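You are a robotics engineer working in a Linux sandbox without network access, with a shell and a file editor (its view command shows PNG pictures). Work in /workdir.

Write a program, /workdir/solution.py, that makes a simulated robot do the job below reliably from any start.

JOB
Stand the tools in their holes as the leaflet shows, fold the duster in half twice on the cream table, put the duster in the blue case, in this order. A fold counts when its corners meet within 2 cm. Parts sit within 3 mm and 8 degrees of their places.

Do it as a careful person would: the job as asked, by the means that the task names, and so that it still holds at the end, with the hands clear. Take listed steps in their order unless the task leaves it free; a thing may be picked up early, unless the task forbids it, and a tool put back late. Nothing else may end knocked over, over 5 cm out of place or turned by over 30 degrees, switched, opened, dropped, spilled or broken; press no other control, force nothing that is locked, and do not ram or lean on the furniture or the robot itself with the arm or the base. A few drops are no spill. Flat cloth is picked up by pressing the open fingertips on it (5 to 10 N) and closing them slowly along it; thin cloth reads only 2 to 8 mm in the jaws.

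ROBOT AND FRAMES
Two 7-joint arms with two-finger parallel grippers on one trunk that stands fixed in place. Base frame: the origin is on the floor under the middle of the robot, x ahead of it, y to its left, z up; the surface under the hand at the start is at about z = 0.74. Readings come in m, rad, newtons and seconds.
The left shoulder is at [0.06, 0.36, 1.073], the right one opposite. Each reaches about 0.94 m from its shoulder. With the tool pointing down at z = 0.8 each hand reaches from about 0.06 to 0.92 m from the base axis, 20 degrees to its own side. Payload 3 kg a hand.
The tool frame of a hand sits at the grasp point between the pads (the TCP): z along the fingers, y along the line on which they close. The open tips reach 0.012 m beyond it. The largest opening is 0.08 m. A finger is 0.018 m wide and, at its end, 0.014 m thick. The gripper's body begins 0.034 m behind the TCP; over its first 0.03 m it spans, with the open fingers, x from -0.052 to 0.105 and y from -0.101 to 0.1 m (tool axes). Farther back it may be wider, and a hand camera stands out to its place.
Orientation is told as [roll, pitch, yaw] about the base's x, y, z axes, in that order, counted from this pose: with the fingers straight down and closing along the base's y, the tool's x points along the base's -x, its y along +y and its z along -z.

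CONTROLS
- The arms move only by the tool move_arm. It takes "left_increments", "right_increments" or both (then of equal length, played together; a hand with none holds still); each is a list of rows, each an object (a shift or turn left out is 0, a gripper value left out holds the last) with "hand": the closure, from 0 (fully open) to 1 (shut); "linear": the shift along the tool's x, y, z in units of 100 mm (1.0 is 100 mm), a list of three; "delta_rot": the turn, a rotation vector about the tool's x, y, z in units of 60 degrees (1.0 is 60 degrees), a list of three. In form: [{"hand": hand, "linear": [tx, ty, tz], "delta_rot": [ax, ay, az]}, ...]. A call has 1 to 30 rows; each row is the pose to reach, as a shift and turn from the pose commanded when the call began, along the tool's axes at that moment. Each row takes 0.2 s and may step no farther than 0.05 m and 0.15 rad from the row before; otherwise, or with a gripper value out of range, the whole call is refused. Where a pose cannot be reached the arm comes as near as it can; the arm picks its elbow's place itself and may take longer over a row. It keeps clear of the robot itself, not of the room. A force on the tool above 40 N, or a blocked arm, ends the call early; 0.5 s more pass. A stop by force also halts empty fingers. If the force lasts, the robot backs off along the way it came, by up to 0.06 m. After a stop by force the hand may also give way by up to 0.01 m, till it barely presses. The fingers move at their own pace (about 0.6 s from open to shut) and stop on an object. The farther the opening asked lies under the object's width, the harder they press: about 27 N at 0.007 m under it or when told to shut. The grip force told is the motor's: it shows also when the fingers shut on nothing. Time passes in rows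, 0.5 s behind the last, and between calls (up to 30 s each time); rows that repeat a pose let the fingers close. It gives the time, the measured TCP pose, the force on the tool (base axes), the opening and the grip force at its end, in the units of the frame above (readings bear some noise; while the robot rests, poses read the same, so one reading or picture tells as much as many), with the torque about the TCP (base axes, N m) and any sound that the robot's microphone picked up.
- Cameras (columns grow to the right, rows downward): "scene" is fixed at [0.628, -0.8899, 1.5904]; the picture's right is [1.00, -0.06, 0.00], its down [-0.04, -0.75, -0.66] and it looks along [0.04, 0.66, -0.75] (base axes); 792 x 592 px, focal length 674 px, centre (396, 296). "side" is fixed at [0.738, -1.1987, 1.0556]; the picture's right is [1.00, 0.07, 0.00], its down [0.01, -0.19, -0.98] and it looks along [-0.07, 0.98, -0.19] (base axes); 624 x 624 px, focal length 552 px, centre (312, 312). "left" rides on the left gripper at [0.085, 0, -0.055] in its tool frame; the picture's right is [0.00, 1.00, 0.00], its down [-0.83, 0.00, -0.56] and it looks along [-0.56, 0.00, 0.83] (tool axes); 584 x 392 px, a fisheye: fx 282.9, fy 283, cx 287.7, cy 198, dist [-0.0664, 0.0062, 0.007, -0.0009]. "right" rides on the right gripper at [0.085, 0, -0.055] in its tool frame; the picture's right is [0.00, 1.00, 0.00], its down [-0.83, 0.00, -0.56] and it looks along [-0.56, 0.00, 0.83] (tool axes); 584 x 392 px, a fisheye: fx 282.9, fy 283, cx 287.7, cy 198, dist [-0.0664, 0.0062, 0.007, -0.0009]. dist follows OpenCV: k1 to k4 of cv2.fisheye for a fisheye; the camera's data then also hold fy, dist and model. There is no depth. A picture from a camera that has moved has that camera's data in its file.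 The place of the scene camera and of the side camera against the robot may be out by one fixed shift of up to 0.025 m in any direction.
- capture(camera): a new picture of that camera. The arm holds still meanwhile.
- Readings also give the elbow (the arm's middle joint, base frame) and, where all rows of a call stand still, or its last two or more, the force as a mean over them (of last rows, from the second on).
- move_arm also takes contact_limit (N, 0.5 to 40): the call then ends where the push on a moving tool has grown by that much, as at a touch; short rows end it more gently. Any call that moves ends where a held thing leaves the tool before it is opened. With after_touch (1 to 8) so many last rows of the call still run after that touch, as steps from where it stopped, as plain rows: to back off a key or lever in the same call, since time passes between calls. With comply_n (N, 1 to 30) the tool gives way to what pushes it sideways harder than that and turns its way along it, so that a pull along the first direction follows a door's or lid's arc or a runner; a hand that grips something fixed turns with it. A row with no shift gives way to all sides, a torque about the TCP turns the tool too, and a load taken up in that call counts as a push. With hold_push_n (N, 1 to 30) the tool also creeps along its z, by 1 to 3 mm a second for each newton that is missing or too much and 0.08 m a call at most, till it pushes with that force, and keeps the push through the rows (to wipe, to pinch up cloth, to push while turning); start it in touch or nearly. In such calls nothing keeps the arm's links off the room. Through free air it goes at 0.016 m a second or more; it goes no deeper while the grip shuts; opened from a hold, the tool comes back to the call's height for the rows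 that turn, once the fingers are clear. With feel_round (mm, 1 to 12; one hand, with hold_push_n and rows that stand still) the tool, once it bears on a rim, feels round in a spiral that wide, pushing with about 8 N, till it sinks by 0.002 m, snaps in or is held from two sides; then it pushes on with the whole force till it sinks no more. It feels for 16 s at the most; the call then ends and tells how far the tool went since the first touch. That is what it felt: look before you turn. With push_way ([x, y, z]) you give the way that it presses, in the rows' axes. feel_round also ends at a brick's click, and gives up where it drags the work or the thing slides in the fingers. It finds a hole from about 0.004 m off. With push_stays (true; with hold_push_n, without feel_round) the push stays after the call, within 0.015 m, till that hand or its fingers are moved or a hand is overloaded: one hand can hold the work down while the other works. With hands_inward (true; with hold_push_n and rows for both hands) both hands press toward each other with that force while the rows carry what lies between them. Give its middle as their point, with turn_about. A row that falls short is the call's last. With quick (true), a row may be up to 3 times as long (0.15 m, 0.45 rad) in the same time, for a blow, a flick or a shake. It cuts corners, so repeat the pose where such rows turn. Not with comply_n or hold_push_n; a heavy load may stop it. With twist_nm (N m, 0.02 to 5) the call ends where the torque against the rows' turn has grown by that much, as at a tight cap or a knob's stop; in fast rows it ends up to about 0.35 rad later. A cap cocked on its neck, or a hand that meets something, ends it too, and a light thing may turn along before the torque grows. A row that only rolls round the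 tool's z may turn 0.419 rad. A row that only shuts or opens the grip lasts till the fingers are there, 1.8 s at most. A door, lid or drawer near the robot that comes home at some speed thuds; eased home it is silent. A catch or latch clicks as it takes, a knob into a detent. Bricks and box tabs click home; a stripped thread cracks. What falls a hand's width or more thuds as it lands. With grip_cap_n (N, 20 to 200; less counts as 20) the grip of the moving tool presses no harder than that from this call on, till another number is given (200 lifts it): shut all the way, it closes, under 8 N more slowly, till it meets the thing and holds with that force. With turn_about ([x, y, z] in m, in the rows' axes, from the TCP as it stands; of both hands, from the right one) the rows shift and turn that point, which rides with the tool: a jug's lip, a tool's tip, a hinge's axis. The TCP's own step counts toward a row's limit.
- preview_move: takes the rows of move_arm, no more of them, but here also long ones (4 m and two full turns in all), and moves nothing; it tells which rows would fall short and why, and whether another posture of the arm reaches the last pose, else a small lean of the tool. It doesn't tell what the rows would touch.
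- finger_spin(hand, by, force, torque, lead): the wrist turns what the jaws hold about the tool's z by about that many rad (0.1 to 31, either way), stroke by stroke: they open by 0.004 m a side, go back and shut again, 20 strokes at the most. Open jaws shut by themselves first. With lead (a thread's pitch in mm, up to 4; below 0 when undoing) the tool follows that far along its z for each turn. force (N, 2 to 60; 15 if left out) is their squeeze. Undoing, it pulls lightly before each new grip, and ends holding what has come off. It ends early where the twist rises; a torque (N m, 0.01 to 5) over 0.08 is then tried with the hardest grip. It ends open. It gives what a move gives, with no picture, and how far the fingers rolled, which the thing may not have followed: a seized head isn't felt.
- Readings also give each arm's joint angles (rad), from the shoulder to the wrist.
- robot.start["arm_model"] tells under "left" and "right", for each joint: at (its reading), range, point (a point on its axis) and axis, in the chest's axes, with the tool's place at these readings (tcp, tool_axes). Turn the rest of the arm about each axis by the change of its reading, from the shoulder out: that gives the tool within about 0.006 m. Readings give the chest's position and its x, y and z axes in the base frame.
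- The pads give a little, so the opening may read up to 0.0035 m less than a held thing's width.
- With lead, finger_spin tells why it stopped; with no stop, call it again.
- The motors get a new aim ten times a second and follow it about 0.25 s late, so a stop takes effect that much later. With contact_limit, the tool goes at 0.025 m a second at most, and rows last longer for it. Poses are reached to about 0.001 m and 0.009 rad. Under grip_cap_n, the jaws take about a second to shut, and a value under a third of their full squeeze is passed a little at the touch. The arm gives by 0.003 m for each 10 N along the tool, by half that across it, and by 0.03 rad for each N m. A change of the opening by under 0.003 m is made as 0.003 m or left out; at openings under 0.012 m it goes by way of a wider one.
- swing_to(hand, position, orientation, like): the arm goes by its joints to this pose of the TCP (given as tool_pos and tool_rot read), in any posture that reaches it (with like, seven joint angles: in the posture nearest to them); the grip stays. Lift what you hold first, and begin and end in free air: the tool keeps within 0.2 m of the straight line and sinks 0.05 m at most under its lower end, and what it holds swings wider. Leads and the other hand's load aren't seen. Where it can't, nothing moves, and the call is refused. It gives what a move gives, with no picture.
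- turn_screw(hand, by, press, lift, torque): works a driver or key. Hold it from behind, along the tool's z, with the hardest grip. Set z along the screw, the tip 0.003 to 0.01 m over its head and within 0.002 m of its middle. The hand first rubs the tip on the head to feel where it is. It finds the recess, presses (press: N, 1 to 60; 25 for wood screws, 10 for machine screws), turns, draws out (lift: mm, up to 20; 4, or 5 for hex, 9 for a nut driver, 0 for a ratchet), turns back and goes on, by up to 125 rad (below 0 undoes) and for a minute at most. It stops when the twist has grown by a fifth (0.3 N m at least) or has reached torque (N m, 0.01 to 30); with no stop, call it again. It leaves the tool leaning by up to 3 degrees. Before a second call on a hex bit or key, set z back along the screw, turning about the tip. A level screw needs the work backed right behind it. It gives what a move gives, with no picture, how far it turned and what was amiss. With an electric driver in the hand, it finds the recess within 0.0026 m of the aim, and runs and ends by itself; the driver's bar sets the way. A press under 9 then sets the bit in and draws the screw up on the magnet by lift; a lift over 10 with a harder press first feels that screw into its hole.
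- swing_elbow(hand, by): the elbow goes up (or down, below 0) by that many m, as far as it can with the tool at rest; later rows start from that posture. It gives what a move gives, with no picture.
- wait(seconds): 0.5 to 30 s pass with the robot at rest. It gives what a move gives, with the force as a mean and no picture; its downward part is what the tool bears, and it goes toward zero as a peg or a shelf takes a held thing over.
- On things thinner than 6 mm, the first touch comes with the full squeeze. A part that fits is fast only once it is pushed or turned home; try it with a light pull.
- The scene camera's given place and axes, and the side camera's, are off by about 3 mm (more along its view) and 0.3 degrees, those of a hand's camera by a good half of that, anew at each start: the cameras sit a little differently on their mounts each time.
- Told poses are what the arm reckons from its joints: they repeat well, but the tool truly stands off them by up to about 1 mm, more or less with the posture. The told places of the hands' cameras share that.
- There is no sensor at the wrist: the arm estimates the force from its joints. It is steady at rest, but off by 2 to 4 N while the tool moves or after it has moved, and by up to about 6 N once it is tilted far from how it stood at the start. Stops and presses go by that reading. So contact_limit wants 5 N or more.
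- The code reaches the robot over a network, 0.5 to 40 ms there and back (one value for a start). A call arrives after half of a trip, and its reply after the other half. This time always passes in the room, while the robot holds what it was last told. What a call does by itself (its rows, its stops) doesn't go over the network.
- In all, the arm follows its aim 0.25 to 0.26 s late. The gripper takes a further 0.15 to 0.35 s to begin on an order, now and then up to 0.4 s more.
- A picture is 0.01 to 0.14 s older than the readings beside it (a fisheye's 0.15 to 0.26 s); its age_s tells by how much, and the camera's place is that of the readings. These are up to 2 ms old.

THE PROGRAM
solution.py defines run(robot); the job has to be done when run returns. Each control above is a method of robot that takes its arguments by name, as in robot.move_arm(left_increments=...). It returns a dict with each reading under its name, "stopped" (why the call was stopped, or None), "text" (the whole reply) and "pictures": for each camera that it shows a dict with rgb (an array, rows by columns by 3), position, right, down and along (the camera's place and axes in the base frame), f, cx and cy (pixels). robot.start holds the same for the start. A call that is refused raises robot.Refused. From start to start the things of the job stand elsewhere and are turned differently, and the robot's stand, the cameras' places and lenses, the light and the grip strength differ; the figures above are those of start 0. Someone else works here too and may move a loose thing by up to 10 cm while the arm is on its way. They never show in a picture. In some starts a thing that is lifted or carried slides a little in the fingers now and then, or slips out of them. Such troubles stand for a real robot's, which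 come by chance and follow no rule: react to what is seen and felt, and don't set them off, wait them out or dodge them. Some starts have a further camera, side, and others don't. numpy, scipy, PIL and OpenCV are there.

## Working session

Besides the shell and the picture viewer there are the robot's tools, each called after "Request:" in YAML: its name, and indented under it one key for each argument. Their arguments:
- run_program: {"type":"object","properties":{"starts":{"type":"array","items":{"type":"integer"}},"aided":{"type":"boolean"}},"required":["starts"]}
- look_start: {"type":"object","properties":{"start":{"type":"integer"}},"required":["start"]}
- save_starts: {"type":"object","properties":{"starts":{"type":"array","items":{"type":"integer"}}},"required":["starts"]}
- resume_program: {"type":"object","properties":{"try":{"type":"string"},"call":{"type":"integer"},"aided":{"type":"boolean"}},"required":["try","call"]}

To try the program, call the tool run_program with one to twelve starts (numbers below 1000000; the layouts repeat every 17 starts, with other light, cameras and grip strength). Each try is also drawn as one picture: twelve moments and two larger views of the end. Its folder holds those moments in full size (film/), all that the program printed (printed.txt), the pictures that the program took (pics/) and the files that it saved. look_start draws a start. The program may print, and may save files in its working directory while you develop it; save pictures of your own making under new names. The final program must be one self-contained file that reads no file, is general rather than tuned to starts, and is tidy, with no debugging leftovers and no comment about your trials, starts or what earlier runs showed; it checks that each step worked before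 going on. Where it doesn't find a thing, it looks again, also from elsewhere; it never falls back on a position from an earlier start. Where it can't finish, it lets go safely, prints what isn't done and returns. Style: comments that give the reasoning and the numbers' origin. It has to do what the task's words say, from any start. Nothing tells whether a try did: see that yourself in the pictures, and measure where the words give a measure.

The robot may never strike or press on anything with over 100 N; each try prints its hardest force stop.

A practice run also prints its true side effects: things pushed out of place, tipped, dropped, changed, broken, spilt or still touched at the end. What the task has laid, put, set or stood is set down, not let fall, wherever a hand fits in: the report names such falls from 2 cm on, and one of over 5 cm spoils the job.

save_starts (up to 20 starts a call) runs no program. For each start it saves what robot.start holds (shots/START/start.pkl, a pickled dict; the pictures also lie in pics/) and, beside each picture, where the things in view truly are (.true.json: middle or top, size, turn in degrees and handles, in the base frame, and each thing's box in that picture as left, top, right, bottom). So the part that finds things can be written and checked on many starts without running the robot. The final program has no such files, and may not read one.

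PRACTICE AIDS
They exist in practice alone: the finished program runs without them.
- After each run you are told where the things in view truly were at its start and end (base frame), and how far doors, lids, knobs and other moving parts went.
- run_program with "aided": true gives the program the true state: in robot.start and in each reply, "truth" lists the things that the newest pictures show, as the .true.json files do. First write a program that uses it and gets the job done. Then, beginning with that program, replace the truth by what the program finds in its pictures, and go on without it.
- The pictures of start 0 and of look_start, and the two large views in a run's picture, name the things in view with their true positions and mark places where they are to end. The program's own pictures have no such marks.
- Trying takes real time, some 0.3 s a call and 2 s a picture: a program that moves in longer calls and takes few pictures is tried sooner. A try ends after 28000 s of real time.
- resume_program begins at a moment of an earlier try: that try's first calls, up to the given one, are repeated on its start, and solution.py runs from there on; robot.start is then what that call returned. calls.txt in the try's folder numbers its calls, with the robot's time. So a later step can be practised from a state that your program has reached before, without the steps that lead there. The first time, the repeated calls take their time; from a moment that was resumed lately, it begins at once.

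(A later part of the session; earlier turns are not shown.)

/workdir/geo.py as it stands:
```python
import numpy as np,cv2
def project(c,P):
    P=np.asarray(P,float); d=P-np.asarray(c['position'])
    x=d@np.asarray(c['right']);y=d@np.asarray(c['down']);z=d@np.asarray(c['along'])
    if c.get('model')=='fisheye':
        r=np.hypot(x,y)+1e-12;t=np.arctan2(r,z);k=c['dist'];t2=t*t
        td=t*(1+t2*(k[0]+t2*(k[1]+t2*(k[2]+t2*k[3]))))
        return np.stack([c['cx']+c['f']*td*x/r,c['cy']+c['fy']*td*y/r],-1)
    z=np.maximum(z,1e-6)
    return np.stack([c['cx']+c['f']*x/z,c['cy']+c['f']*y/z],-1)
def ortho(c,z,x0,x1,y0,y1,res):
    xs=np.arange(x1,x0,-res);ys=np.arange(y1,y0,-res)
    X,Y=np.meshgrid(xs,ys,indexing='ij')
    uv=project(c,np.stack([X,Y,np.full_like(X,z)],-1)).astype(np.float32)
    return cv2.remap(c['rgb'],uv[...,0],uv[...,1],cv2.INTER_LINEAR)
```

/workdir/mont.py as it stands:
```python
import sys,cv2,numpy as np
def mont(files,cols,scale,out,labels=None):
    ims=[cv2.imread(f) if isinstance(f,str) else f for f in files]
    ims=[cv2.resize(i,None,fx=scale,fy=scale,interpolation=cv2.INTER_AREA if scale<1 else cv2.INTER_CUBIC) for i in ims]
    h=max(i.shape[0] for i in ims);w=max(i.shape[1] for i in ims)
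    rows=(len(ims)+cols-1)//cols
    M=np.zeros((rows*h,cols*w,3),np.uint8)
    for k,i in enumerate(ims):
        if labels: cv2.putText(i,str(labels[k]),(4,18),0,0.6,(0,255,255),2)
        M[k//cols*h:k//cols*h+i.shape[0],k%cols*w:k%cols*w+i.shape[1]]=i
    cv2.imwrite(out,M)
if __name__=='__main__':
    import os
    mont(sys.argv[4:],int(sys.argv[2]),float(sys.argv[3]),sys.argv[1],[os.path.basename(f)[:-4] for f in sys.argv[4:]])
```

View /workdir/v/a.png

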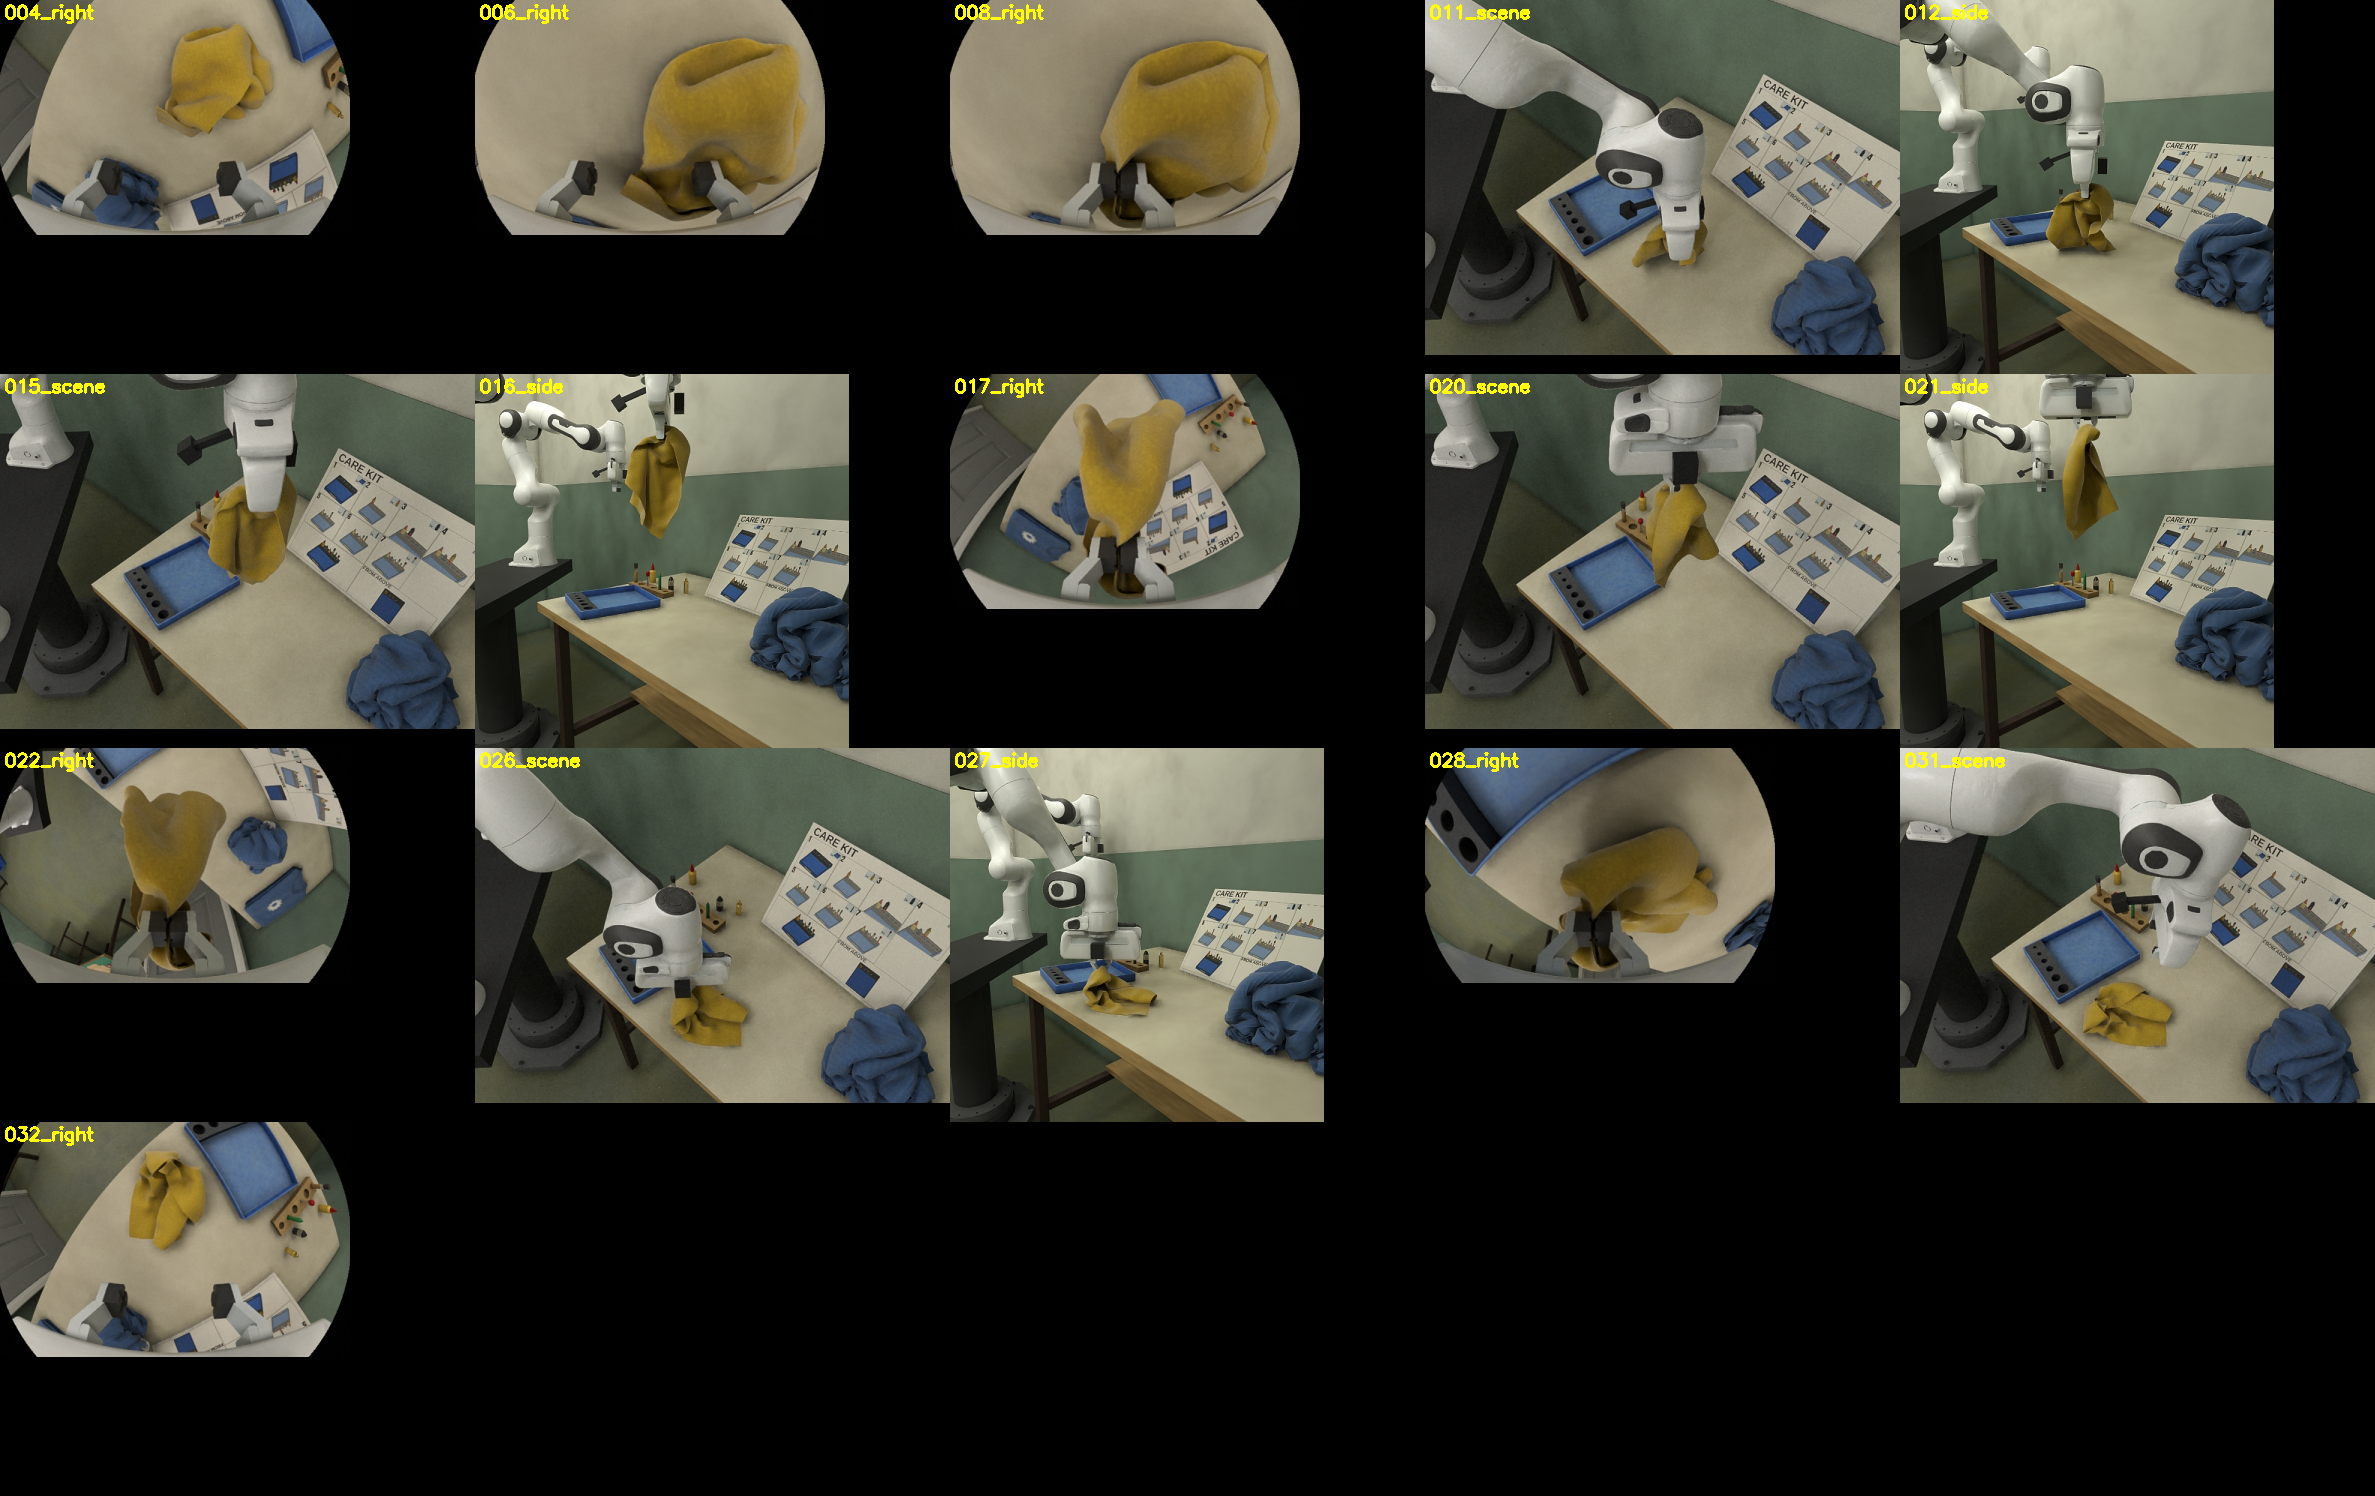

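```bash
cd /workdir; which gcc cc g++ clang; cat > dev/base0.py <<'E'
import time, pickle
import numpy as np, cv2
from scipy.spatial.transform import Rotation as Rot
R0=np.diag([-1.,1,-1])
def rpy(r,p,y): return Rot.from_euler('xyz',[r,p,y]).as_matrix()@R0
def ori(yaw,pitch=0,roll=0): return rpy(np.radians(roll),np.radians(pitch),np.radians(yaw))
VERB=False
class Arm:
    def __init__(s,robot,side):
        s.r=robot;s.side=side;s.last=robot.start
        if side+'_tool_pos' not in robot.start: s.last=robot.wait(seconds=0.5)
        s.take(s.last);s.cp,s.cR=s.p.copy(),s.R.copy()
    def take(s,o):
        s.last=o;s.p=np.array(o[s.side+'_tool_pos']);s.R=rpy(*o[s.side+'_tool_rot']);s.w=o[s.side+'_width'];s.F=np.array(o[s.side+'_ft_force']);s.q=o[s.side+'_joint angles']
    def rows(s,wps,step=0.045,astep=0.14):
        rows=[];p,R=s.cp,s.cR
        for w in wps:
            p1=p if w[0] is None else np.array(w[0],float);R1=R if w[1] is None else w[1];h=w[2] if len(w)>2 else None
            rv=Rot.from_matrix(R.T@R1).as_rotvec()
            n=max(1,int(np.ceil(np.linalg.norm(p1-p)/step)),int(np.ceil(np.linalg.norm(rv)/astep)),w[3] if len(w)>3 else 1)
            for i in range(1,n+1): rows.append((p+(p1-p)*i/n,R@Rot.from_rotvec(rv*i/n).as_matrix(),h))
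            p,R=p1,R1
        return rows
    def inc(s,part):
        inc=[]
        for p,R,h in part:
            d={'linear':(s.cR.T@(p-s.cp)*10).tolist(),'delta_rot':(Rot.from_matrix(s.cR.T@R).as_rotvec()/np.radians(60)).tolist()}
            if h is not None: d['hand']=float(h)
            inc.append(d)
        return inc
    def after(s,o,part,kw):
        s.take(o);e=s.p-part[-1][0];ae=np.degrees(np.linalg.norm(Rot.from_matrix(s.R.T@part[-1][1]).as_rotvec()))
        bad=np.linalg.norm(e)>0.005 or ae>2
        if VERB or (bad and not kw) or (o['stopped'] and 'contact_limit' not in kw): print(f"[{o['time']:.1f}] {s.side} n={len(part)} p={s.p} err={np.round(e*1000,1)} aerr={ae:.2f} w={s.w} F={s.F} stop={str(o['stopped'])[:90]}", o['text'].split('\n')[-1][:200] if bad else '')
        if o['stopped'] or 'hold_push_n' in kw or bad: s.cp,s.cR=s.p.copy(),s.R.copy()
        else: s.cp,s.cR=part[-1][0],part[-1][1]
    def path(s,wps,step=0.045,astep=0.14,**kw):
        rows=s.rows(wps,step,astep)
        while rows:
            part,rows=rows[:30],rows[30:]
            o=s.r.move_arm(**{s.side+'_increments':s.inc(part)},**kw);s.after(o,part,kw)
            if o['stopped']: break
        return o
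    def go(s,p=None,R=None,h=None,n=1,**kw): return s.path([(p,R,h,n)],**kw)
    def pic(s,cam=None):
        cam=cam or s.side;o=s.r.capture(camera=cam);s.o=o;return o['pictures'][cam]
def both(A,wa,B,wb,**kw):
    ra,rb=A.rows(wa),B.rows(wb);n=max(len(ra),len(rb));ra+=ra[-1:]*(n-len(ra));rb+=rb[-1:]*(n-len(rb))
    for i in range(0,n,30):
        o=A.r.move_arm(**{A.side+'_increments':A.inc(ra[i:i+30]),B.side+'_increments':B.inc(rb[i:i+30])},**kw);A.after(o,ra[i:i+30],kw);B.after(o,rb[i:i+30],kw)
def tru(o): return {t['name']:t for t in o['truth']}
def unit(v): v=np.array(v,float);return v/np.linalg.norm(v)
def P(xy,z): return np.array([xy[0],xy[1],z])
def yaw_for(close,near=0):
    y=np.degrees(np.arctan2(close[1],close[0]))-90
    return (y-near+90)%180-90+near
def pinch(A,xy,close,op=0.03,push=7,n=8):
    h=1-op/0.08
    A.path([(P(xy,0.86),ori(yaw_for(close)),h),(P(xy,0.765),None,h)])
    A.go(P(xy,0.745),contact_limit=6);z=A.p[2]
    A.path([(None,None,x) for x in np.linspace(h,1,n)]+[(None,None,1,2)],hold_push_n=push)
    print('pinch',np.round(xy,3),'z',z,A.p[2],'w',A.w,'F',A.F)
    return A.w
def look(A,c):
    A.path([(P(A.cp,max(A.cp[2],0.88)),None),(P(np.array(c)+[-0.0,0],1.02),ori(0,25),0.0)]);im=A.pic();d=tru(A.o)['duster'];print(d['own_corners'],d['lies_open']);return d
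E
cat > dev/e1.py <<'E'
def run(robot):
    T=tru(robot.start)
    A=Arm(robot,'right');L=Arm(robot,'left')
    L.go([0.45,0.3,1.1])
    u=unit([1,-1]);v=unit([1,1]);c=np.array(T['cream table']['top'][:2])-0.14*u-0.13*v
    print(c)
    for k in range(5):
        d=look(A,c);C=np.array(d['own_corners']);m=np.array(d['centre'][:2])
        r=np.linalg.norm(C[:,:2]-m,axis=1)-10*np.maximum(0,np.linalg.norm(C[:,:2]-[0.06,-0.36],axis=1)-0.78);i=np.argmax(r);dv=unit(C[i,:2]-m)
        w=pinch(A,C[i,:2]-0.025*dv,dv if k%2==0 else [-dv[1],dv[0]],0.025);A.pic()
        if w<0.0005: continue
        A.path([(P(A.cp,0.9),None),(P(c+[-0.05,0],1.2),None)]);robot.wait(seconds=1);A.pic('side');print('hang',i,tru(A.o)['duster']['own_corners'])
        s=np.array([0,1.]) if k%2==0 else np.array([-1.,0])
        a=c-0.19*s;a[0]=min(a[0],0.8)
        A.path([(P(a,1.2),None),(P(a,1.13),None),(P(a+0.38*s,0.78),None)],step=0.025)
        A.go(h=0.4)
    look(A,c)
E
cat dev/base0.py dev/e1.py > solution.py
cat > show.sh <<'E'
#!/bin/bash
# show.sh [n-th last run] cols scale glob
d=$(ls -d runs/* | tail -${1:-1} | head -1); python3 mont.py v/a.png ${2:-4} ${3:-0.7} $(ls $d/pics/*${4}.png | grep -v /000_)
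E
chmod +x show.sh
```

```text
which: no gcc in (/usr/local/sbin:/usr/local/bin:/usr/sbin:/usr/bin:/sbin:/bin)
which: no cc in (/usr/local/sbin:/usr/local/bin:/usr/sbin:/usr/bin:/sbin:/bin)
which: no g++ in (/usr/local/sbin:/usr/local/bin:/usr/sbin:/usr/bin:/sbin:/bin)
which: no clang in (/usr/local/sbin:/usr/local/bin:/usr/sbin:/usr/bin:/sbin:/bin)
```

Request:
run_program:
  starts: [4,16]
  aided: true

```text
start 4: the program crashed; ended at 49 s after 29 calls; force stops 0; side effects: wiper is still touched; picture: runs/004_start4/film.png
truly, at the start (base frame, m): blue case middle [0.447, -0.242, 0.753], turned -46.0 degrees; oiler middle [0.524, -0.049, 0.784], turned -44.0 degrees; drill chuck middle [0.635, -0.088, 0.766], turned 68.0 degrees; brass arbor middle [0.616, -0.138, 0.773], turned -44.0 degrees; chip brush middle [0.499, -0.025, 0.787], turned -44.0 degrees; marking crayon middle [0.595, -0.117, 0.781], turned -44.0 degrees; tommy bar middle [0.548, -0.073, 0.778], turned -44.0 degrees; duster middle [0.62, -0.355, 0.755], its own corners [[0.659, -0.246, 0.741], [0.687, -0.33, 0.741], [0.621, -0.457, 0.741], [0.51, -0.356, 0.741]], 33% lying open; cream table top [0.923, -0.47, 0.74], turned -45.0 degrees; blue case inside top [0.43, -0.258, 0.744], turned -46.0 degrees; tool block middle [0.558, -0.082, 0.749], turned -44.0 degrees; leaflet middle [0.941, -0.218, 0.873], turned -50.0 degrees
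truly, at the end (base frame, m): blue case middle [0.447, -0.242, 0.753], turned -46.0 degrees; oiler middle [0.524, -0.049, 0.784], turned -44.0 degrees; drill chuck middle [0.635, -0.088, 0.766], turned 68.0 degrees; brass arbor middle [0.616, -0.138, 0.773], turned -44.0 degrees; chip brush middle [0.499, -0.025, 0.787], turned -44.0 degrees; marking crayon middle [0.595, -0.117, 0.781], turned -44.0 degrees; tommy bar middle [0.548, -0.073, 0.778], turned -44.0 degrees; duster middle [0.723, -0.626, 1.008], its own corners [[0.702, -0.715, 0.995], [0.724, -0.563, 0.83], [0.687, -0.658, 0.904], [0.705, -0.647, 1.166]], 16% lying open; cream table top [0.923, -0.47, 0.74], turned -45.0 degrees; blue case inside top [0.43, -0.258, 0.744], turned -46.0 degrees
[ 0.73208117 -0.46292893]
[[0.659, -0.246, 0.741], [0.687, -0.33, 0.741], [0.621, -0.457, 0.741], [0.51, -0.356, 0.741]] 0.33
pinch [ 0.651 -0.27 ] z 0.759 0.758 w 0.0 F [-0.6 -2.3  7.3]
[[0.649, -0.246, 0.741], [0.688, -0.33, 0.741], [0.621, -0.457, 0.741], [0.51, -0.356, 0.741]] 0.33
pinch [ 0.535 -0.355] z 0.7541 0.7562 w 0.006 F [ 2.2 -1.4  7.1]
[28.1] right n=12 p=[ 0.6855 -0.4626  1.1949] err=[ 3.4  0.3 -5.1] aerr=0.55 w=0.002 F=[0.3 0.  1. ] stop=None chest axes: [[1.0, 0.0, 0.0], [0.0, 1.0, 0.0], [0.0, 0.0, 1.0]]
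hang 3 [[0.648, -0.513, 0.968], [0.743, -0.419, 0.816], [0.665, -0.44, 0.902], [0.681, -0.489, 1.181]]
[31.2] right n=29 p=[ 0.778  -0.463   1.1986] err=[ 3.580e+02 -1.000e-01  4.186e+02] aerr=0.13 w=0.0019 F=[-1.  -0.4 -0.6] stop=None chest axes: [[1.0, 0.0001, 0.0], [-0.0001, 1.0, 0.0001], [0.0, -0.0001, 1.0]]
[[0.706, -0.467, 0.75], [0.854, -0.436, 0.741], [0.749, -0.451, 0.741], [0.634, -0.48, 0.743]] 0.28
pinch [ 0.659 -0.476] z 0.7547 0.7549 w 0.002 F [0.9 1.1 6.6]
hang 3 [[0.632, -0.523, 0.994], [0.685, -0.397, 0.829], [0.626, -0.472, 0.908], [0.656, -0.467, 1.171]]
[49.4] right n=30 p=[ 0.7277 -0.645   1.1963] err=[  -4.4 -335.9  383. ] aerr=0.16 w=0.002 F=[-0.4  0.8  0.8] stop=None chest axes: [[1.0, -0.0001, 0.0], [0.0001, 1.0, -0.0001], [0.0, 0.0001, 1.0]]
Traceback (most recent call last):
  File "solution.py", line 80, in run
    A.path([(P(a,1.2),None),(P(a,1.13),None),(P(a+0.38*s,0.78),None)],step=0.025)
    ~~~~~~^^^^^^^^^^^^^^^^^^^^^^^^^^^^^^^^^^^^^^^^^^^^^^^^^^^^^^^^^^^^^^^^^^^^^^^
  File "solution.py", line 41, in path
    o=s.r.move_arm(**{s.side+'_increments':s.inc(part)},**kw);s.after(o,part,kw)
Refused: row 1 steps farther than a row can; nothing moved

start 16: the program crashed; ended at 41 s after 24 calls; force stops 0; side effects: wiper is still touched; picture: runs/004_start16/film.png
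truly, at the start (base frame, m): blue case middle [0.452, -0.213, 0.753], turned -136.0 degrees; oiler middle [0.617, -0.06, 0.778], turned 157.0 degrees; drill chuck middle [0.554, -0.005, 0.766], turned -126.0 degrees; brass arbor middle [0.557, 0.134, 0.767], turned 111.0 degrees; chip brush middle [0.47, -0.021, 0.787], turned -46.0 degrees; marking crayon middle [0.562, -0.117, 0.781], turned -46.0 degrees; tommy bar middle [0.518, -0.071, 0.778], turned -46.0 degrees; duster middle [0.647, -0.306, 0.756], its own corners [[0.671, -0.192, 0.741], [0.708, -0.275, 0.741], [0.66, -0.394, 0.741], [0.539, -0.304, 0.741]], 34% lying open; cream table top [0.887, -0.435, 0.74], turned -45.0 degrees; blue case inside top [0.436, -0.197, 0.744], turned -136.0 degrees; tool block middle [0.527, -0.08, 0.749], turned -46.0 degrees
truly, at the end (base frame, m): blue case middle [0.452, -0.213, 0.753], turned -136.0 degrees; oiler middle [0.617, -0.06, 0.778], turned 157.0 degrees; drill chuck middle [0.554, -0.005, 0.766], turned -126.0 degrees; brass arbor middle [0.557, 0.134, 0.767], turned 111.0 degrees; chip brush middle [0.47, -0.021, 0.787], turned -46.0 degrees; marking crayon middle [0.562, -0.117, 0.781], turned -46.0 degrees; tommy bar middle [0.518, -0.071, 0.778], turned -46.0 degrees; duster middle [0.78, -0.399, 1.04], its own corners [[0.826, -0.424, 0.88], [0.826, -0.365, 0.928], [0.768, -0.459, 1.092], [0.718, -0.403, 1.031]], 12% lying open; cream table top [0.887, -0.435, 0.74], turned -45.0 degrees; blue case inside top [0.436, -0.197, 0.744], turned -136.0 degrees; blue work t-shirt middle [0.898, -0.534, 0.784], its own corners (two of the hem, then the upper outer ends) [[0.838, -0.605, 0.743], [0.893, -0.514, 0.742], [0.928, -0.678, 0.752], [0.808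, -0.54, 0.741]], the middle of its top edge [0.997, -0.479, 0.745], 12% lying open
[ 0.69608117 -0.42792893]
[[0.671, -0.192, 0.741], [0.708, -0.275, 0.741], [0.66, -0.394, 0.741], [0.539, -0.304, 0.741]] 0.34
pinch [ 0.666 -0.216] z 0.7617 0.7572 w 0.0024 F [-0.5 -2.9  6.3]
hang 0 [[0.628, -0.402, 1.19], [0.745, -0.441, 1.068], [0.677, -0.453, 0.875], [0.59, -0.462, 0.939]]
[[0.672, -0.218, 0.741], [0.737, -0.346, 0.742], [0.725, -0.52, 0.741], [0.586, -0.47, 0.741]] 0.43
pinch [ 0.72  -0.495] z 0.7564 0.7558 w 0.0015 F [ 1.5 -3.6  6.8]
[37.5] right n=12 p=[ 0.6484 -0.429   1.1957] err=[ 2.3 -1.1 -4.3] aerr=0.53 w=0.0015 F=[-1.3 -0.6 -3. ] stop=None chest axes: [[1.0, 0.0, -0.0002], [0.0, 1.0, 0.0001], [0.0002, -0.0001, 1.0]]
hang 2 [[0.692, -0.412, 0.876], [0.684, -0.357, 0.925], [0.64, -0.462, 1.089], [0.585, -0.406, 1.028]]
[41.1] right n=30 p=[ 0.7806 -0.4275  1.1993] err=[3.425e+02 4.000e-01 4.026e+02] aerr=0.06 w=0.0015 F=[-1.1 -0.3 -1.9] stop=None chest axes: [[1.0, 0.0, -0.0001], [0.0, 1.0, 0.0001], [0.0001, -0.0001, 1.0]]
Traceback (most recent call last):
  File "solution.py", line 80, in run
    A.path([(P(a,1.2),None),(P(a,1.13),None),(P(a+0.38*s,0.78),None)],step=0.025)
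    ~~~~~~^^^^^^^^^^^^^^^^^^^^^^^^^^^^^^^^^^^^^^^^^^^^^^^^^^^^^^^^^^^^^^^^^^^^^^^
  File "solution.py", line 41, in path
    o=s.r.move_arm(**{s.side+'_increments':s.inc(part)},**kw);s.after(o,part,kw)
Refused: row 1 steps farther than a row can; nothing moved
```

```bash
cd /workdir; for d in $(ls -d runs/* | tail -2); do cat $d/printed.txt; done; ./show.sh 2 6 0.55
```

```text
[ 0.69608117 -0.42792893]
[[0.671, -0.192, 0.741], [0.708, -0.275, 0.741], [0.66, -0.394, 0.741], [0.539, -0.304, 0.741]] 0.34
pinch [ 0.666 -0.216] z 0.7617 0.7572 w 0.0024 F [-0.5 -2.9  6.3]
hang 0 [[0.628, -0.402, 1.19], [0.745, -0.441, 1.068], [0.677, -0.453, 0.875], [0.59, -0.462, 0.939]]
[[0.672, -0.218, 0.741], [0.737, -0.346, 0.742], [0.725, -0.52, 0.741], [0.586, -0.47, 0.741]] 0.43
pinch [ 0.72  -0.495] z 0.7564 0.7558 w 0.0015 F [ 1.5 -3.6  6.8]
[37.5] right n=12 p=[ 0.6484 -0.429   1.1957] err=[ 2.3 -1.1 -4.3] aerr=0.53 w=0.0015 F=[-1.3 -0.6 -3. ] stop=None chest axes: [[1.0, 0.0, -0.0002], [0.0, 1.0, 0.0001], [0.0002, -0.0001, 1.0]]
hang 2 [[0.692, -0.412, 0.876], [0.684, -0.357, 0.925], [0.64, -0.462, 1.089], [0.585, -0.406, 1.028]]
[41.1] right n=30 p=[ 0.7806 -0.4275  1.1993] err=[3.425e+02 4.000e-01 4.026e+02] aerr=0.06 w=0.0015 F=[-1.1 -0.3 -1.9] stop=None chest axes: [[1.0, 0.0, -0.0001], [0.0, 1.0, 0.0001], [0.0001, -0.0001, 1.0]]
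Traceback (most recent call last):
  File "solution.py", line 80, in run
    A.path([(P(a,1.2),None),(P(a,1.13),None),(P(a+0.38*s,0.78),None)],step=0.025)
    ~~~~~~^^^^^^^^^^^^^^^^^^^^^^^^^^^^^^^^^^^^^^^^^^^^^^^^^^^^^^^^^^^^^^^^^^^^^^^
  File "solution.py", line 41, in path
    o=s.r.move_arm(**{s.side+'_increments':s.inc(part)},**kw);s.after(o,part,kw)
Refused: row 1 steps farther than a row can; nothing moved
[ 0.73208117 -0.46292893]
[[0.659, -0.246, 0.741], [0.687, -0.33, 0.741], [0.621, -0.457, 0.741], [0.51, -0.356, 0.741]] 0.33
pinch [ 0.651 -0.27 ] z 0.759 0.758 w 0.0 F [-0.6 -2.3  7.3]
[[0.649, -0.246, 0.741], [0.688, -0.33, 0.741], [0.621, -0.457, 0.741], [0.51, -0.356, 0.741]] 0.33
pinch [ 0.535 -0.355] z 0.7541 0.7562 w 0.006 F [ 2.2 -1.4  7.1]
[28.1] right n=12 p=[ 0.6855 -0.4626  1.1949] err=[ 3.4  0.3 -5.1] aerr=0.55 w=0.002 F=[0.3 0.  1. ] stop=None chest axes: [[1.0, 0.0, 0.0], [0.0, 1.0, 0.0], [0.0, 0.0, 1.0]]
hang 3 [[0.648, -0.513, 0.968], [0.743, -0.419, 0.816], [0.665, -0.44, 0.902], [0.681, -0.489, 1.181]]
[31.2] right n=29 p=[ 0.778  -0.463   1.1986] err=[ 3.580e+02 -1.000e-01  4.186e+02] aerr=0.13 w=0.0019 F=[-1.  -0.4 -0.6] stop=None chest axes: [[1.0, 0.0001, 0.0], [-0.0001, 1.0, 0.0001], [0.0, -0.0001, 1.0]]
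[[0.706, -0.467, 0.75], [0.854, -0.436, 0.741], [0.749, -0.451, 0.741], [0.634, -0.48, 0.743]] 0.28
pinch [ 0.659 -0.476] z 0.7547 0.7549 w 0.002 F [0.9 1.1 6.6]
hang 3 [[0.632, -0.523, 0.994], [0.685, -0.397, 0.829], [0.626, -0.472, 0.908], [0.656, -0.467, 1.171]]
[49.4] right n=30 p=[ 0.7277 -0.645   1.1963] err=[  -4.4 -335.9  383. ] aerr=0.16 w=0.002 F=[-0.4  0.8  0.8] stop=None chest axes: [[1.0, -0.0001, 0.0], [0.0001, 1.0, -0.0001], [0.0, 0.0001, 1.0]]
Traceback (most recent call last):
  File "solution.py", line 80, in run
    A.path([(P(a,1.2),None),(P(a,1.13),None),(P(a+0.38*s,0.78),None)],step=0.025)
    ~~~~~~^^^^^^^^^^^^^^^^^^^^^^^^^^^^^^^^^^^^^^^^^^^^^^^^^^^^^^^^^^^^^^^^^^^^^^^
  File "solution.py", line 41, in path
    o=s.r.move_arm(**{s.side+'_increments':s.inc(part)},**kw);s.after(o,part,kw)
Refused: row 1 steps farther than a row can; nothing moved
```

View /workdir/v/a.png

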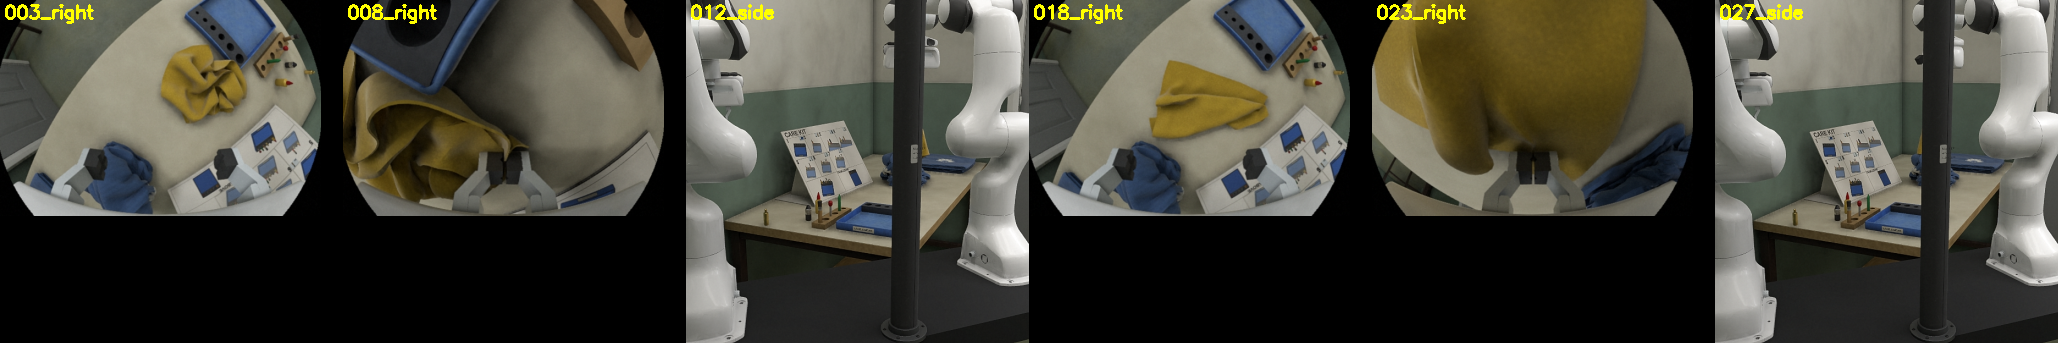

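```bash
cd /workdir; python3 - <<'E'
s=open('dev/base0.py').read()
s=s.replace("VERB=False","""VERB=False
_log=open('log.txt','w')
def print(*a): _log.write(' '.join(str(x) for x in a)+'\\n');_log.flush()
SH={'right':np.array([0.06,-0.36,1.073]),'left':np.array([0.06,0.36,1.073])}
def stretch(p,R,side='right'):
    z=R[:,2];d=np.array(p)-0.207*z-SH[side];a=d@z
    return np.hypot(a,np.linalg.norm(d-a*z)-0.088)
def lean(p,R,side='right',lim=0.70):
    r=np.array(p)-SH[side];ax=np.array([r[1],-r[0],0]);ax/=np.linalg.norm(ax)
    for a in range(0,70,2):
        R1=Rot.from_rotvec(ax*np.radians(a)).as_matrix()@R
        if stretch(p,R1,side)<lim: break
    return R1""")
s=s.replace("if o['stopped']: break","if o['stopped'] or np.linalg.norm(s.p-part[-1][0])>0.02: break")
s=s.replace("bad=np.linalg.norm(e)>0.005 or ae>2","bad=np.linalg.norm(e)>0.008 or ae>2").replace(", o['text'].split('\\n')[-1][:200] if bad else ''","")
s=s[:s.index('def pinch')]+'''
def pinch(A,xy,close,op=0.03,push=7,n=8):
    h=1-op/0.08
    R=ori(yaw_for(close))
    if stretch(P(xy,0.755),R)>0.705:
        R=lean(P(xy,0.755),ori(np.degrees(np.arctan2(xy[1]+0.36,xy[0]-0.06))))
    A.path([(P(xy,0.85),R,h),(P(xy,0.765),None,h)])
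    A.go(P(xy,0.745),contact_limit=6);z=A.p[2]
    A.path([(None,None,x) for x in np.linspace(h,1,n)]+[(None,None,1,2)],hold_push_n=push,push_way=(A.cR.T@[0,0,-1.]).tolist())
    print('pinch',np.round(xy,3),'z',z,A.p[2],'w',A.w,'F',A.F)
    return A.w
def look(A,c):
    r=np.array(c)-SH['right'][:2];az=np.degrees(np.arctan2(r[1],r[0]));p=SH['right'][:2]+unit(r)*min(np.linalg.norm(r),0.70)
    A.path([(P(A.cp,max(A.cp[2],0.86)),None),(P(p,0.98),ori(az,15),0.0)]);im=A.pic();d=tru(A.o)['duster'];print(d['own_corners'],d['lies_open'])
    k=globals().setdefault('K',[0]);k[0]+=1
    pickle.dump((im,d),open(f'look{k[0]:02d}.pkl','wb'))
    return d
'''
open('dev/base0.py','w').write(s)
E
cat > dev/e1.py <<'E'
def run(robot):
    T=tru(robot.start)
    A=Arm(robot,'right');L=Arm(robot,'left')
    L.go([0.45,0.3,1.1])
    u=unit([1,-1]);v=unit([1,1]);c=np.array(T['cream table']['top'][:2])-0.14*u-0.13*v
    for k in range(5):
        d=look(A,c);C=np.array(d['own_corners']);m=np.array(d['centre'][:2])
        r=np.linalg.norm(C[:,:2]-m,axis=1)-10*np.maximum(0,np.linalg.norm(C[:,:2]-[0.06,-0.36],axis=1)-0.78);i=np.argmax(r);dv=unit(C[i,:2]-m)
        w=pinch(A,C[i,:2]-0.028*dv,dv,0.025)
        if w<0.0005: continue
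        s=np.array([0,1.])*np.sign(dv[1])
        R=ori(0)
        a=c-0.17*s
        A.path([(P(A.cp,0.9),None),(P(c,1.16),lean(P(c,1.16),R))]);robot.wait(seconds=1);A.pic('scene');print('hang',i,tru(A.o)['duster']['own_corners'])
        A.path([(P(a,1.13),lean(P(a,1.13),R)),(P(a+0.35*s,0.78),lean(P(a+0.35*s,0.78),R))],step=0.025)
        A.go(h=0.4)
    look(A,c)
E
cat dev/base0.py dev/e1.py > solution.py
cat > looks.py <<'E'
import sys,glob,pickle,os
from geo import *;from mont import mont
def lastruns(n): 
    r=sorted(glob.glob('runs/*'),key=lambda f:(int(f.split('/')[1].split('_')[0]),f));k=r[-1].split('_')[0]
    return [f for f in r if f.startswith(k+'_')] if n==0 else r[-n:]
if __name__=='__main__':
    cols=int(sys.argv[1]);res=float(sys.argv[2]);ims=[];lab=[]
    for d in (sys.argv[3:] or lastruns(0)):
        fs=sorted(glob.glob(d+'/**/look*.pkl',recursive=True))
        for f in fs:
            im,t=pickle.load(open(f,'rb'));c=t['centre'];H=0.22
            o=ortho(im,0.743,c[0]-H,c[0]+H,c[1]-H,c[1]+H,res)[...,::-1].copy()
            for k,p in enumerate(t['own_corners']):
                q=im['position']+(np.array(p)-im['position'])*(0.743-im['position'][2])/(p[2]-im['position'][2])
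                cv2.circle(o,(int((c[1]+H-q[1])/res),int((c[0]+H-q[0])/res)),3,[(0,0,255),(0,255,0),(255,0,0),(255,0,255)][k],-1)
            ims.append(o);lab.append(d.split('start')[1]+'.'+os.path.basename(f)[4:6]+' %.2f'%t['lies_open'])
    mont(ims,cols,1,'v/a.png',lab)
E
```

```text
(no output)
```

Request:
run_program:
  starts: [3,5,8,16]
  aided: true

```text
start 3: the program ran to its end; ended at 101 s after 43 calls; force stops 0; side effects: none; picture: runs/005_start3/film.png
truly, at the start (base frame, m): blue case middle [0.455, -0.21, 0.753], turned 31.0 degrees; oiler middle [0.58, -0.033, 0.778], turned -86.0 degrees; drill chuck middle [0.467, 0.01, 0.766], turned -67.0 degrees; brass arbor middle [0.588, 0.136, 0.767], turned -123.0 degrees; chip brush middle [0.497, -0.022, 0.787], turned -45.0 degrees; marking crayon middle [0.591, -0.117, 0.781], turned -45.0 degrees; tommy bar middle [0.546, -0.071, 0.778], turned -45.0 degrees; duster middle [0.61, -0.317, 0.759], its own corners [[0.64, -0.204, 0.744], [0.671, -0.294, 0.741], [0.599, -0.395, 0.741], [0.489, -0.349, 0.741]], 29% lying open; cream table top [0.887, -0.435, 0.74], turned -45.0 degrees; blue case inside top [0.467, -0.23, 0.744], turned 31.0 degrees; tool block middle [0.555, -0.081, 0.749], turned -45.0 degrees
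truly, at the end (base frame, m): blue case middle [0.455, -0.21, 0.753], turned 31.0 degrees; oiler middle [0.58, -0.033, 0.778], turned -86.0 degrees; drill chuck middle [0.467, 0.01, 0.766], turned -67.0 degrees; brass arbor middle [0.588, 0.136, 0.767], turned -123.0 degrees; chip brush middle [0.497, -0.022, 0.787], turned -45.0 degrees; marking crayon middle [0.591, -0.117, 0.781], turned -45.0 degrees; tommy bar middle [0.546, -0.071, 0.778], turned -45.0 degrees; duster middle [0.688, -0.464, 0.755], its own corners [[0.661, -0.465, 0.741], [0.617, -0.294, 0.741], [0.732, -0.403, 0.776], [0.7, -0.645, 0.745]], 40% lying open; cream table top [0.887, -0.435, 0.74], turned -45.0 degrees; blue case inside top [0.467, -0.23, 0.744], turned 31.0 degrees; blue work t-shirt middle [0.898, -0.534, 0.784], its own corners (two of the hem, then the upper outer ends) [[0.838, -0.605, 0.743], [0.893, -0.514, 0.742], [0.928, -0.678, 0.752], [0.808, -0.54, 0.741]], the middle of its top edge [0.997, -0.479, 0.745], 12% lying open; leaflet middle [0.934, -0.207, 0.873], turned -51.0 degrees; tool block middle [0.555, -0.081, 0.749], turned -45.0 degrees

start 5: the program ran to its end; ended at 91 s after 38 calls; force stops 0; side effects: none; picture: runs/005_start5/film.png
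truly, at the start (base frame, m): blue case middle [0.493, -0.043, 0.753], turned -39.0 degrees; oiler middle [0.631, 0.256, 0.778], turned -125.0 degrees; drill chuck middle [0.619, 0.073, 0.772], turned -45.0 degrees; brass arbor middle [0.7, 0.069, 0.767], turned -169.0 degrees; chip brush middle [0.547, 0.144, 0.787], turned -45.0 degrees; marking crayon middle [0.641, 0.05, 0.781], turned -45.0 degrees; tommy bar middle [0.596, 0.095, 0.778], turned -45.0 degrees; duster middle [0.705, -0.142, 0.759], its own corners [[0.704, -0.045, 0.741], [0.761, -0.122, 0.741], [0.708, -0.202, 0.741], [0.665, -0.069, 0.754]], 22% lying open; cream table top [0.958, -0.293, 0.74], turned -45.0 degrees; blue case inside top [0.479, -0.061, 0.744], turned -39.0 degrees; tool block middle [0.605, 0.086, 0.749], turned -45.0 degrees
truly, at the end (base frame, m): blue case middle [0.493, -0.043, 0.753], turned -39.0 degrees; oiler middle [0.631, 0.256, 0.778], turned -125.0 degrees; drill chuck middle [0.619, 0.073, 0.772], turned -45.0 degrees; brass arbor middle [0.7, 0.069, 0.767], turned -169.0 degrees; chip brush middle [0.547, 0.144, 0.787], turned -45.0 degrees; marking crayon middle [0.641, 0.05, 0.781], turned -45.0 degrees; tommy bar middle [0.596, 0.095, 0.778], turned -45.0 degrees; duster middle [0.774, -0.285, 0.751], its own corners [[0.705, -0.308, 0.741], [0.833, -0.46, 0.745], [0.842, -0.289, 0.741], [0.766, -0.1, 0.741]], 45% lying open; cream table top [0.958, -0.293, 0.74], turned -45.0 degrees; blue case inside top [0.479, -0.061, 0.744], turned -39.0 degrees; blue work t-shirt middle [0.969, -0.392, 0.784], its own corners (two of the hem, then the upper outer ends) [[0.909, -0.463, 0.743], [0.963, -0.373, 0.742], [0.999, -0.537, 0.752], [0.879, -0.398,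 0.741]], the middle of its top edge [1.068, -0.338, 0.745], 12% lying open; leaflet middle [0.953, -0.06, 0.873], turned -44.0 degrees; tool block middle [0.605, 0.086, 0.749], turned -45.0 degrees

start 8: the program ran to its end; ended at 112 s after 53 calls; force stops 0; side effects: none; picture: runs/005_start8/film.png
truly, at the start (base frame, m): blue case middle [0.442, -0.234, 0.753], turned 143.0 degrees; oiler middle [0.424, -0.027, 0.778], turned 161.0 degrees; drill chuck middle [0.5, -0.062, 0.766], turned 56.0 degrees; brass arbor middle [0.599, -0.105, 0.767], turned -112.0 degrees; chip brush middle [0.522, 0.025, 0.787], turned -45.0 degrees; marking crayon middle [0.617, -0.069, 0.781], turned -45.0 degrees; tommy bar middle [0.572, -0.024, 0.778], turned -45.0 degrees; duster middle [0.624, -0.335, 0.756], its own corners [[0.644, -0.23, 0.749], [0.683, -0.308, 0.741], [0.647, -0.399, 0.741], [0.51, -0.345, 0.749]], 32% lying open; cream table top [0.887, -0.435, 0.74], turned -45.0 degrees; blue case inside top [0.456, -0.216, 0.744], turned 143.0 degrees; tool block middle [0.581, -0.033, 0.749], turned -45.0 degrees; leaflet middle [0.915, -0.163, 0.873], turned -44.0 degrees
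truly, at the end (base frame, m): blue case middle [0.442, -0.234, 0.753], turned 143.0 degrees; oiler middle [0.424, -0.027, 0.778], turned 161.0 degrees; drill chuck middle [0.5, -0.062, 0.766], turned 56.0 degrees; brass arbor middle [0.599, -0.105, 0.767], turned -112.0 degrees; chip brush middle [0.522, 0.025, 0.787], turned -45.0 degrees; marking crayon middle [0.617, -0.069, 0.781], turned -45.0 degrees; tommy bar middle [0.572, -0.024, 0.778], turned -45.0 degrees; duster middle [0.686, -0.432, 0.751], its own corners [[0.658, -0.403, 0.741], [0.68, -0.237, 0.741], [0.783, -0.404, 0.748], [0.695, -0.618, 0.741]], 54% lying open; cream table top [0.887, -0.435, 0.74], turned -45.0 degrees; blue case inside top [0.456, -0.216, 0.744], turned 143.0 degrees; blue work t-shirt middle [0.898, -0.534, 0.784], its own corners (two of the hem, then the upper outer ends) [[0.838, -0.605, 0.743], [0.893, -0.514, 0.742], [0.928, -0.678, 0.752], [0.808, -0.54, 0.741]], the middle of its top edge [0.997, -0.479, 0.745], 12% lying open; leaflet middle [0.915, -0.163, 0.873], turned -44.0 degrees

start 16: the program ran to its end; ended at 88 s after 43 calls; force stops 0; side effects: none; picture: runs/005_start16/film.png
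truly, at the start (base frame, m): blue case middle [0.452, -0.213, 0.753], turned -136.0 degrees; oiler middle [0.617, -0.06, 0.778], turned 157.0 degrees; drill chuck middle [0.554, -0.005, 0.766], turned -126.0 degrees; brass arbor middle [0.557, 0.134, 0.767], turned 111.0 degrees; chip brush middle [0.47, -0.021, 0.787], turned -46.0 degrees; marking crayon middle [0.562, -0.117, 0.781], turned -46.0 degrees; tommy bar middle [0.518, -0.071, 0.778], turned -46.0 degrees; duster middle [0.647, -0.306, 0.756], its own corners [[0.671, -0.192, 0.741], [0.708, -0.275, 0.741], [0.66, -0.394, 0.741], [0.539, -0.304, 0.741]], 34% lying open; cream table top [0.887, -0.435, 0.74], turned -45.0 degrees; blue case inside top [0.436, -0.197, 0.744], turned -136.0 degrees; tool block middle [0.527, -0.08, 0.749], turned -46.0 degrees
truly, at the end (base frame, m): blue case middle [0.452, -0.213, 0.753], turned -136.0 degrees; oiler middle [0.617, -0.06, 0.778], turned 157.0 degrees; drill chuck middle [0.554, -0.005, 0.766], turned -126.0 degrees; brass arbor middle [0.557, 0.134, 0.767], turned 111.0 degrees; chip brush middle [0.47, -0.021, 0.787], turned -46.0 degrees; marking crayon middle [0.562, -0.117, 0.781], turned -46.0 degrees; tommy bar middle [0.518, -0.071, 0.778], turned -46.0 degrees; duster middle [0.69, -0.441, 0.753], its own corners [[0.638, -0.285, 0.749], [0.693, -0.373, 0.741], [0.668, -0.601, 0.741], [0.722, -0.423, 0.761]], 40% lying open; cream table top [0.887, -0.435, 0.74], turned -45.0 degrees; blue case inside top [0.436, -0.197, 0.744], turned -136.0 degrees; blue work t-shirt middle [0.898, -0.534, 0.784], its own corners (two of the hem, then the upper outer ends) [[0.838, -0.605, 0.743], [0.893, -0.514, 0.742], [0.928, -0.678, 0.752], [0.808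, -0.54, 0.741]], the middle of its top edge [0.997, -0.479, 0.745], 12% lying open; leaflet middle [0.891, -0.176, 0.873], turned -53.0 degrees; tool block middle [0.527, -0.08, 0.749], turned -46.0 degrees
```

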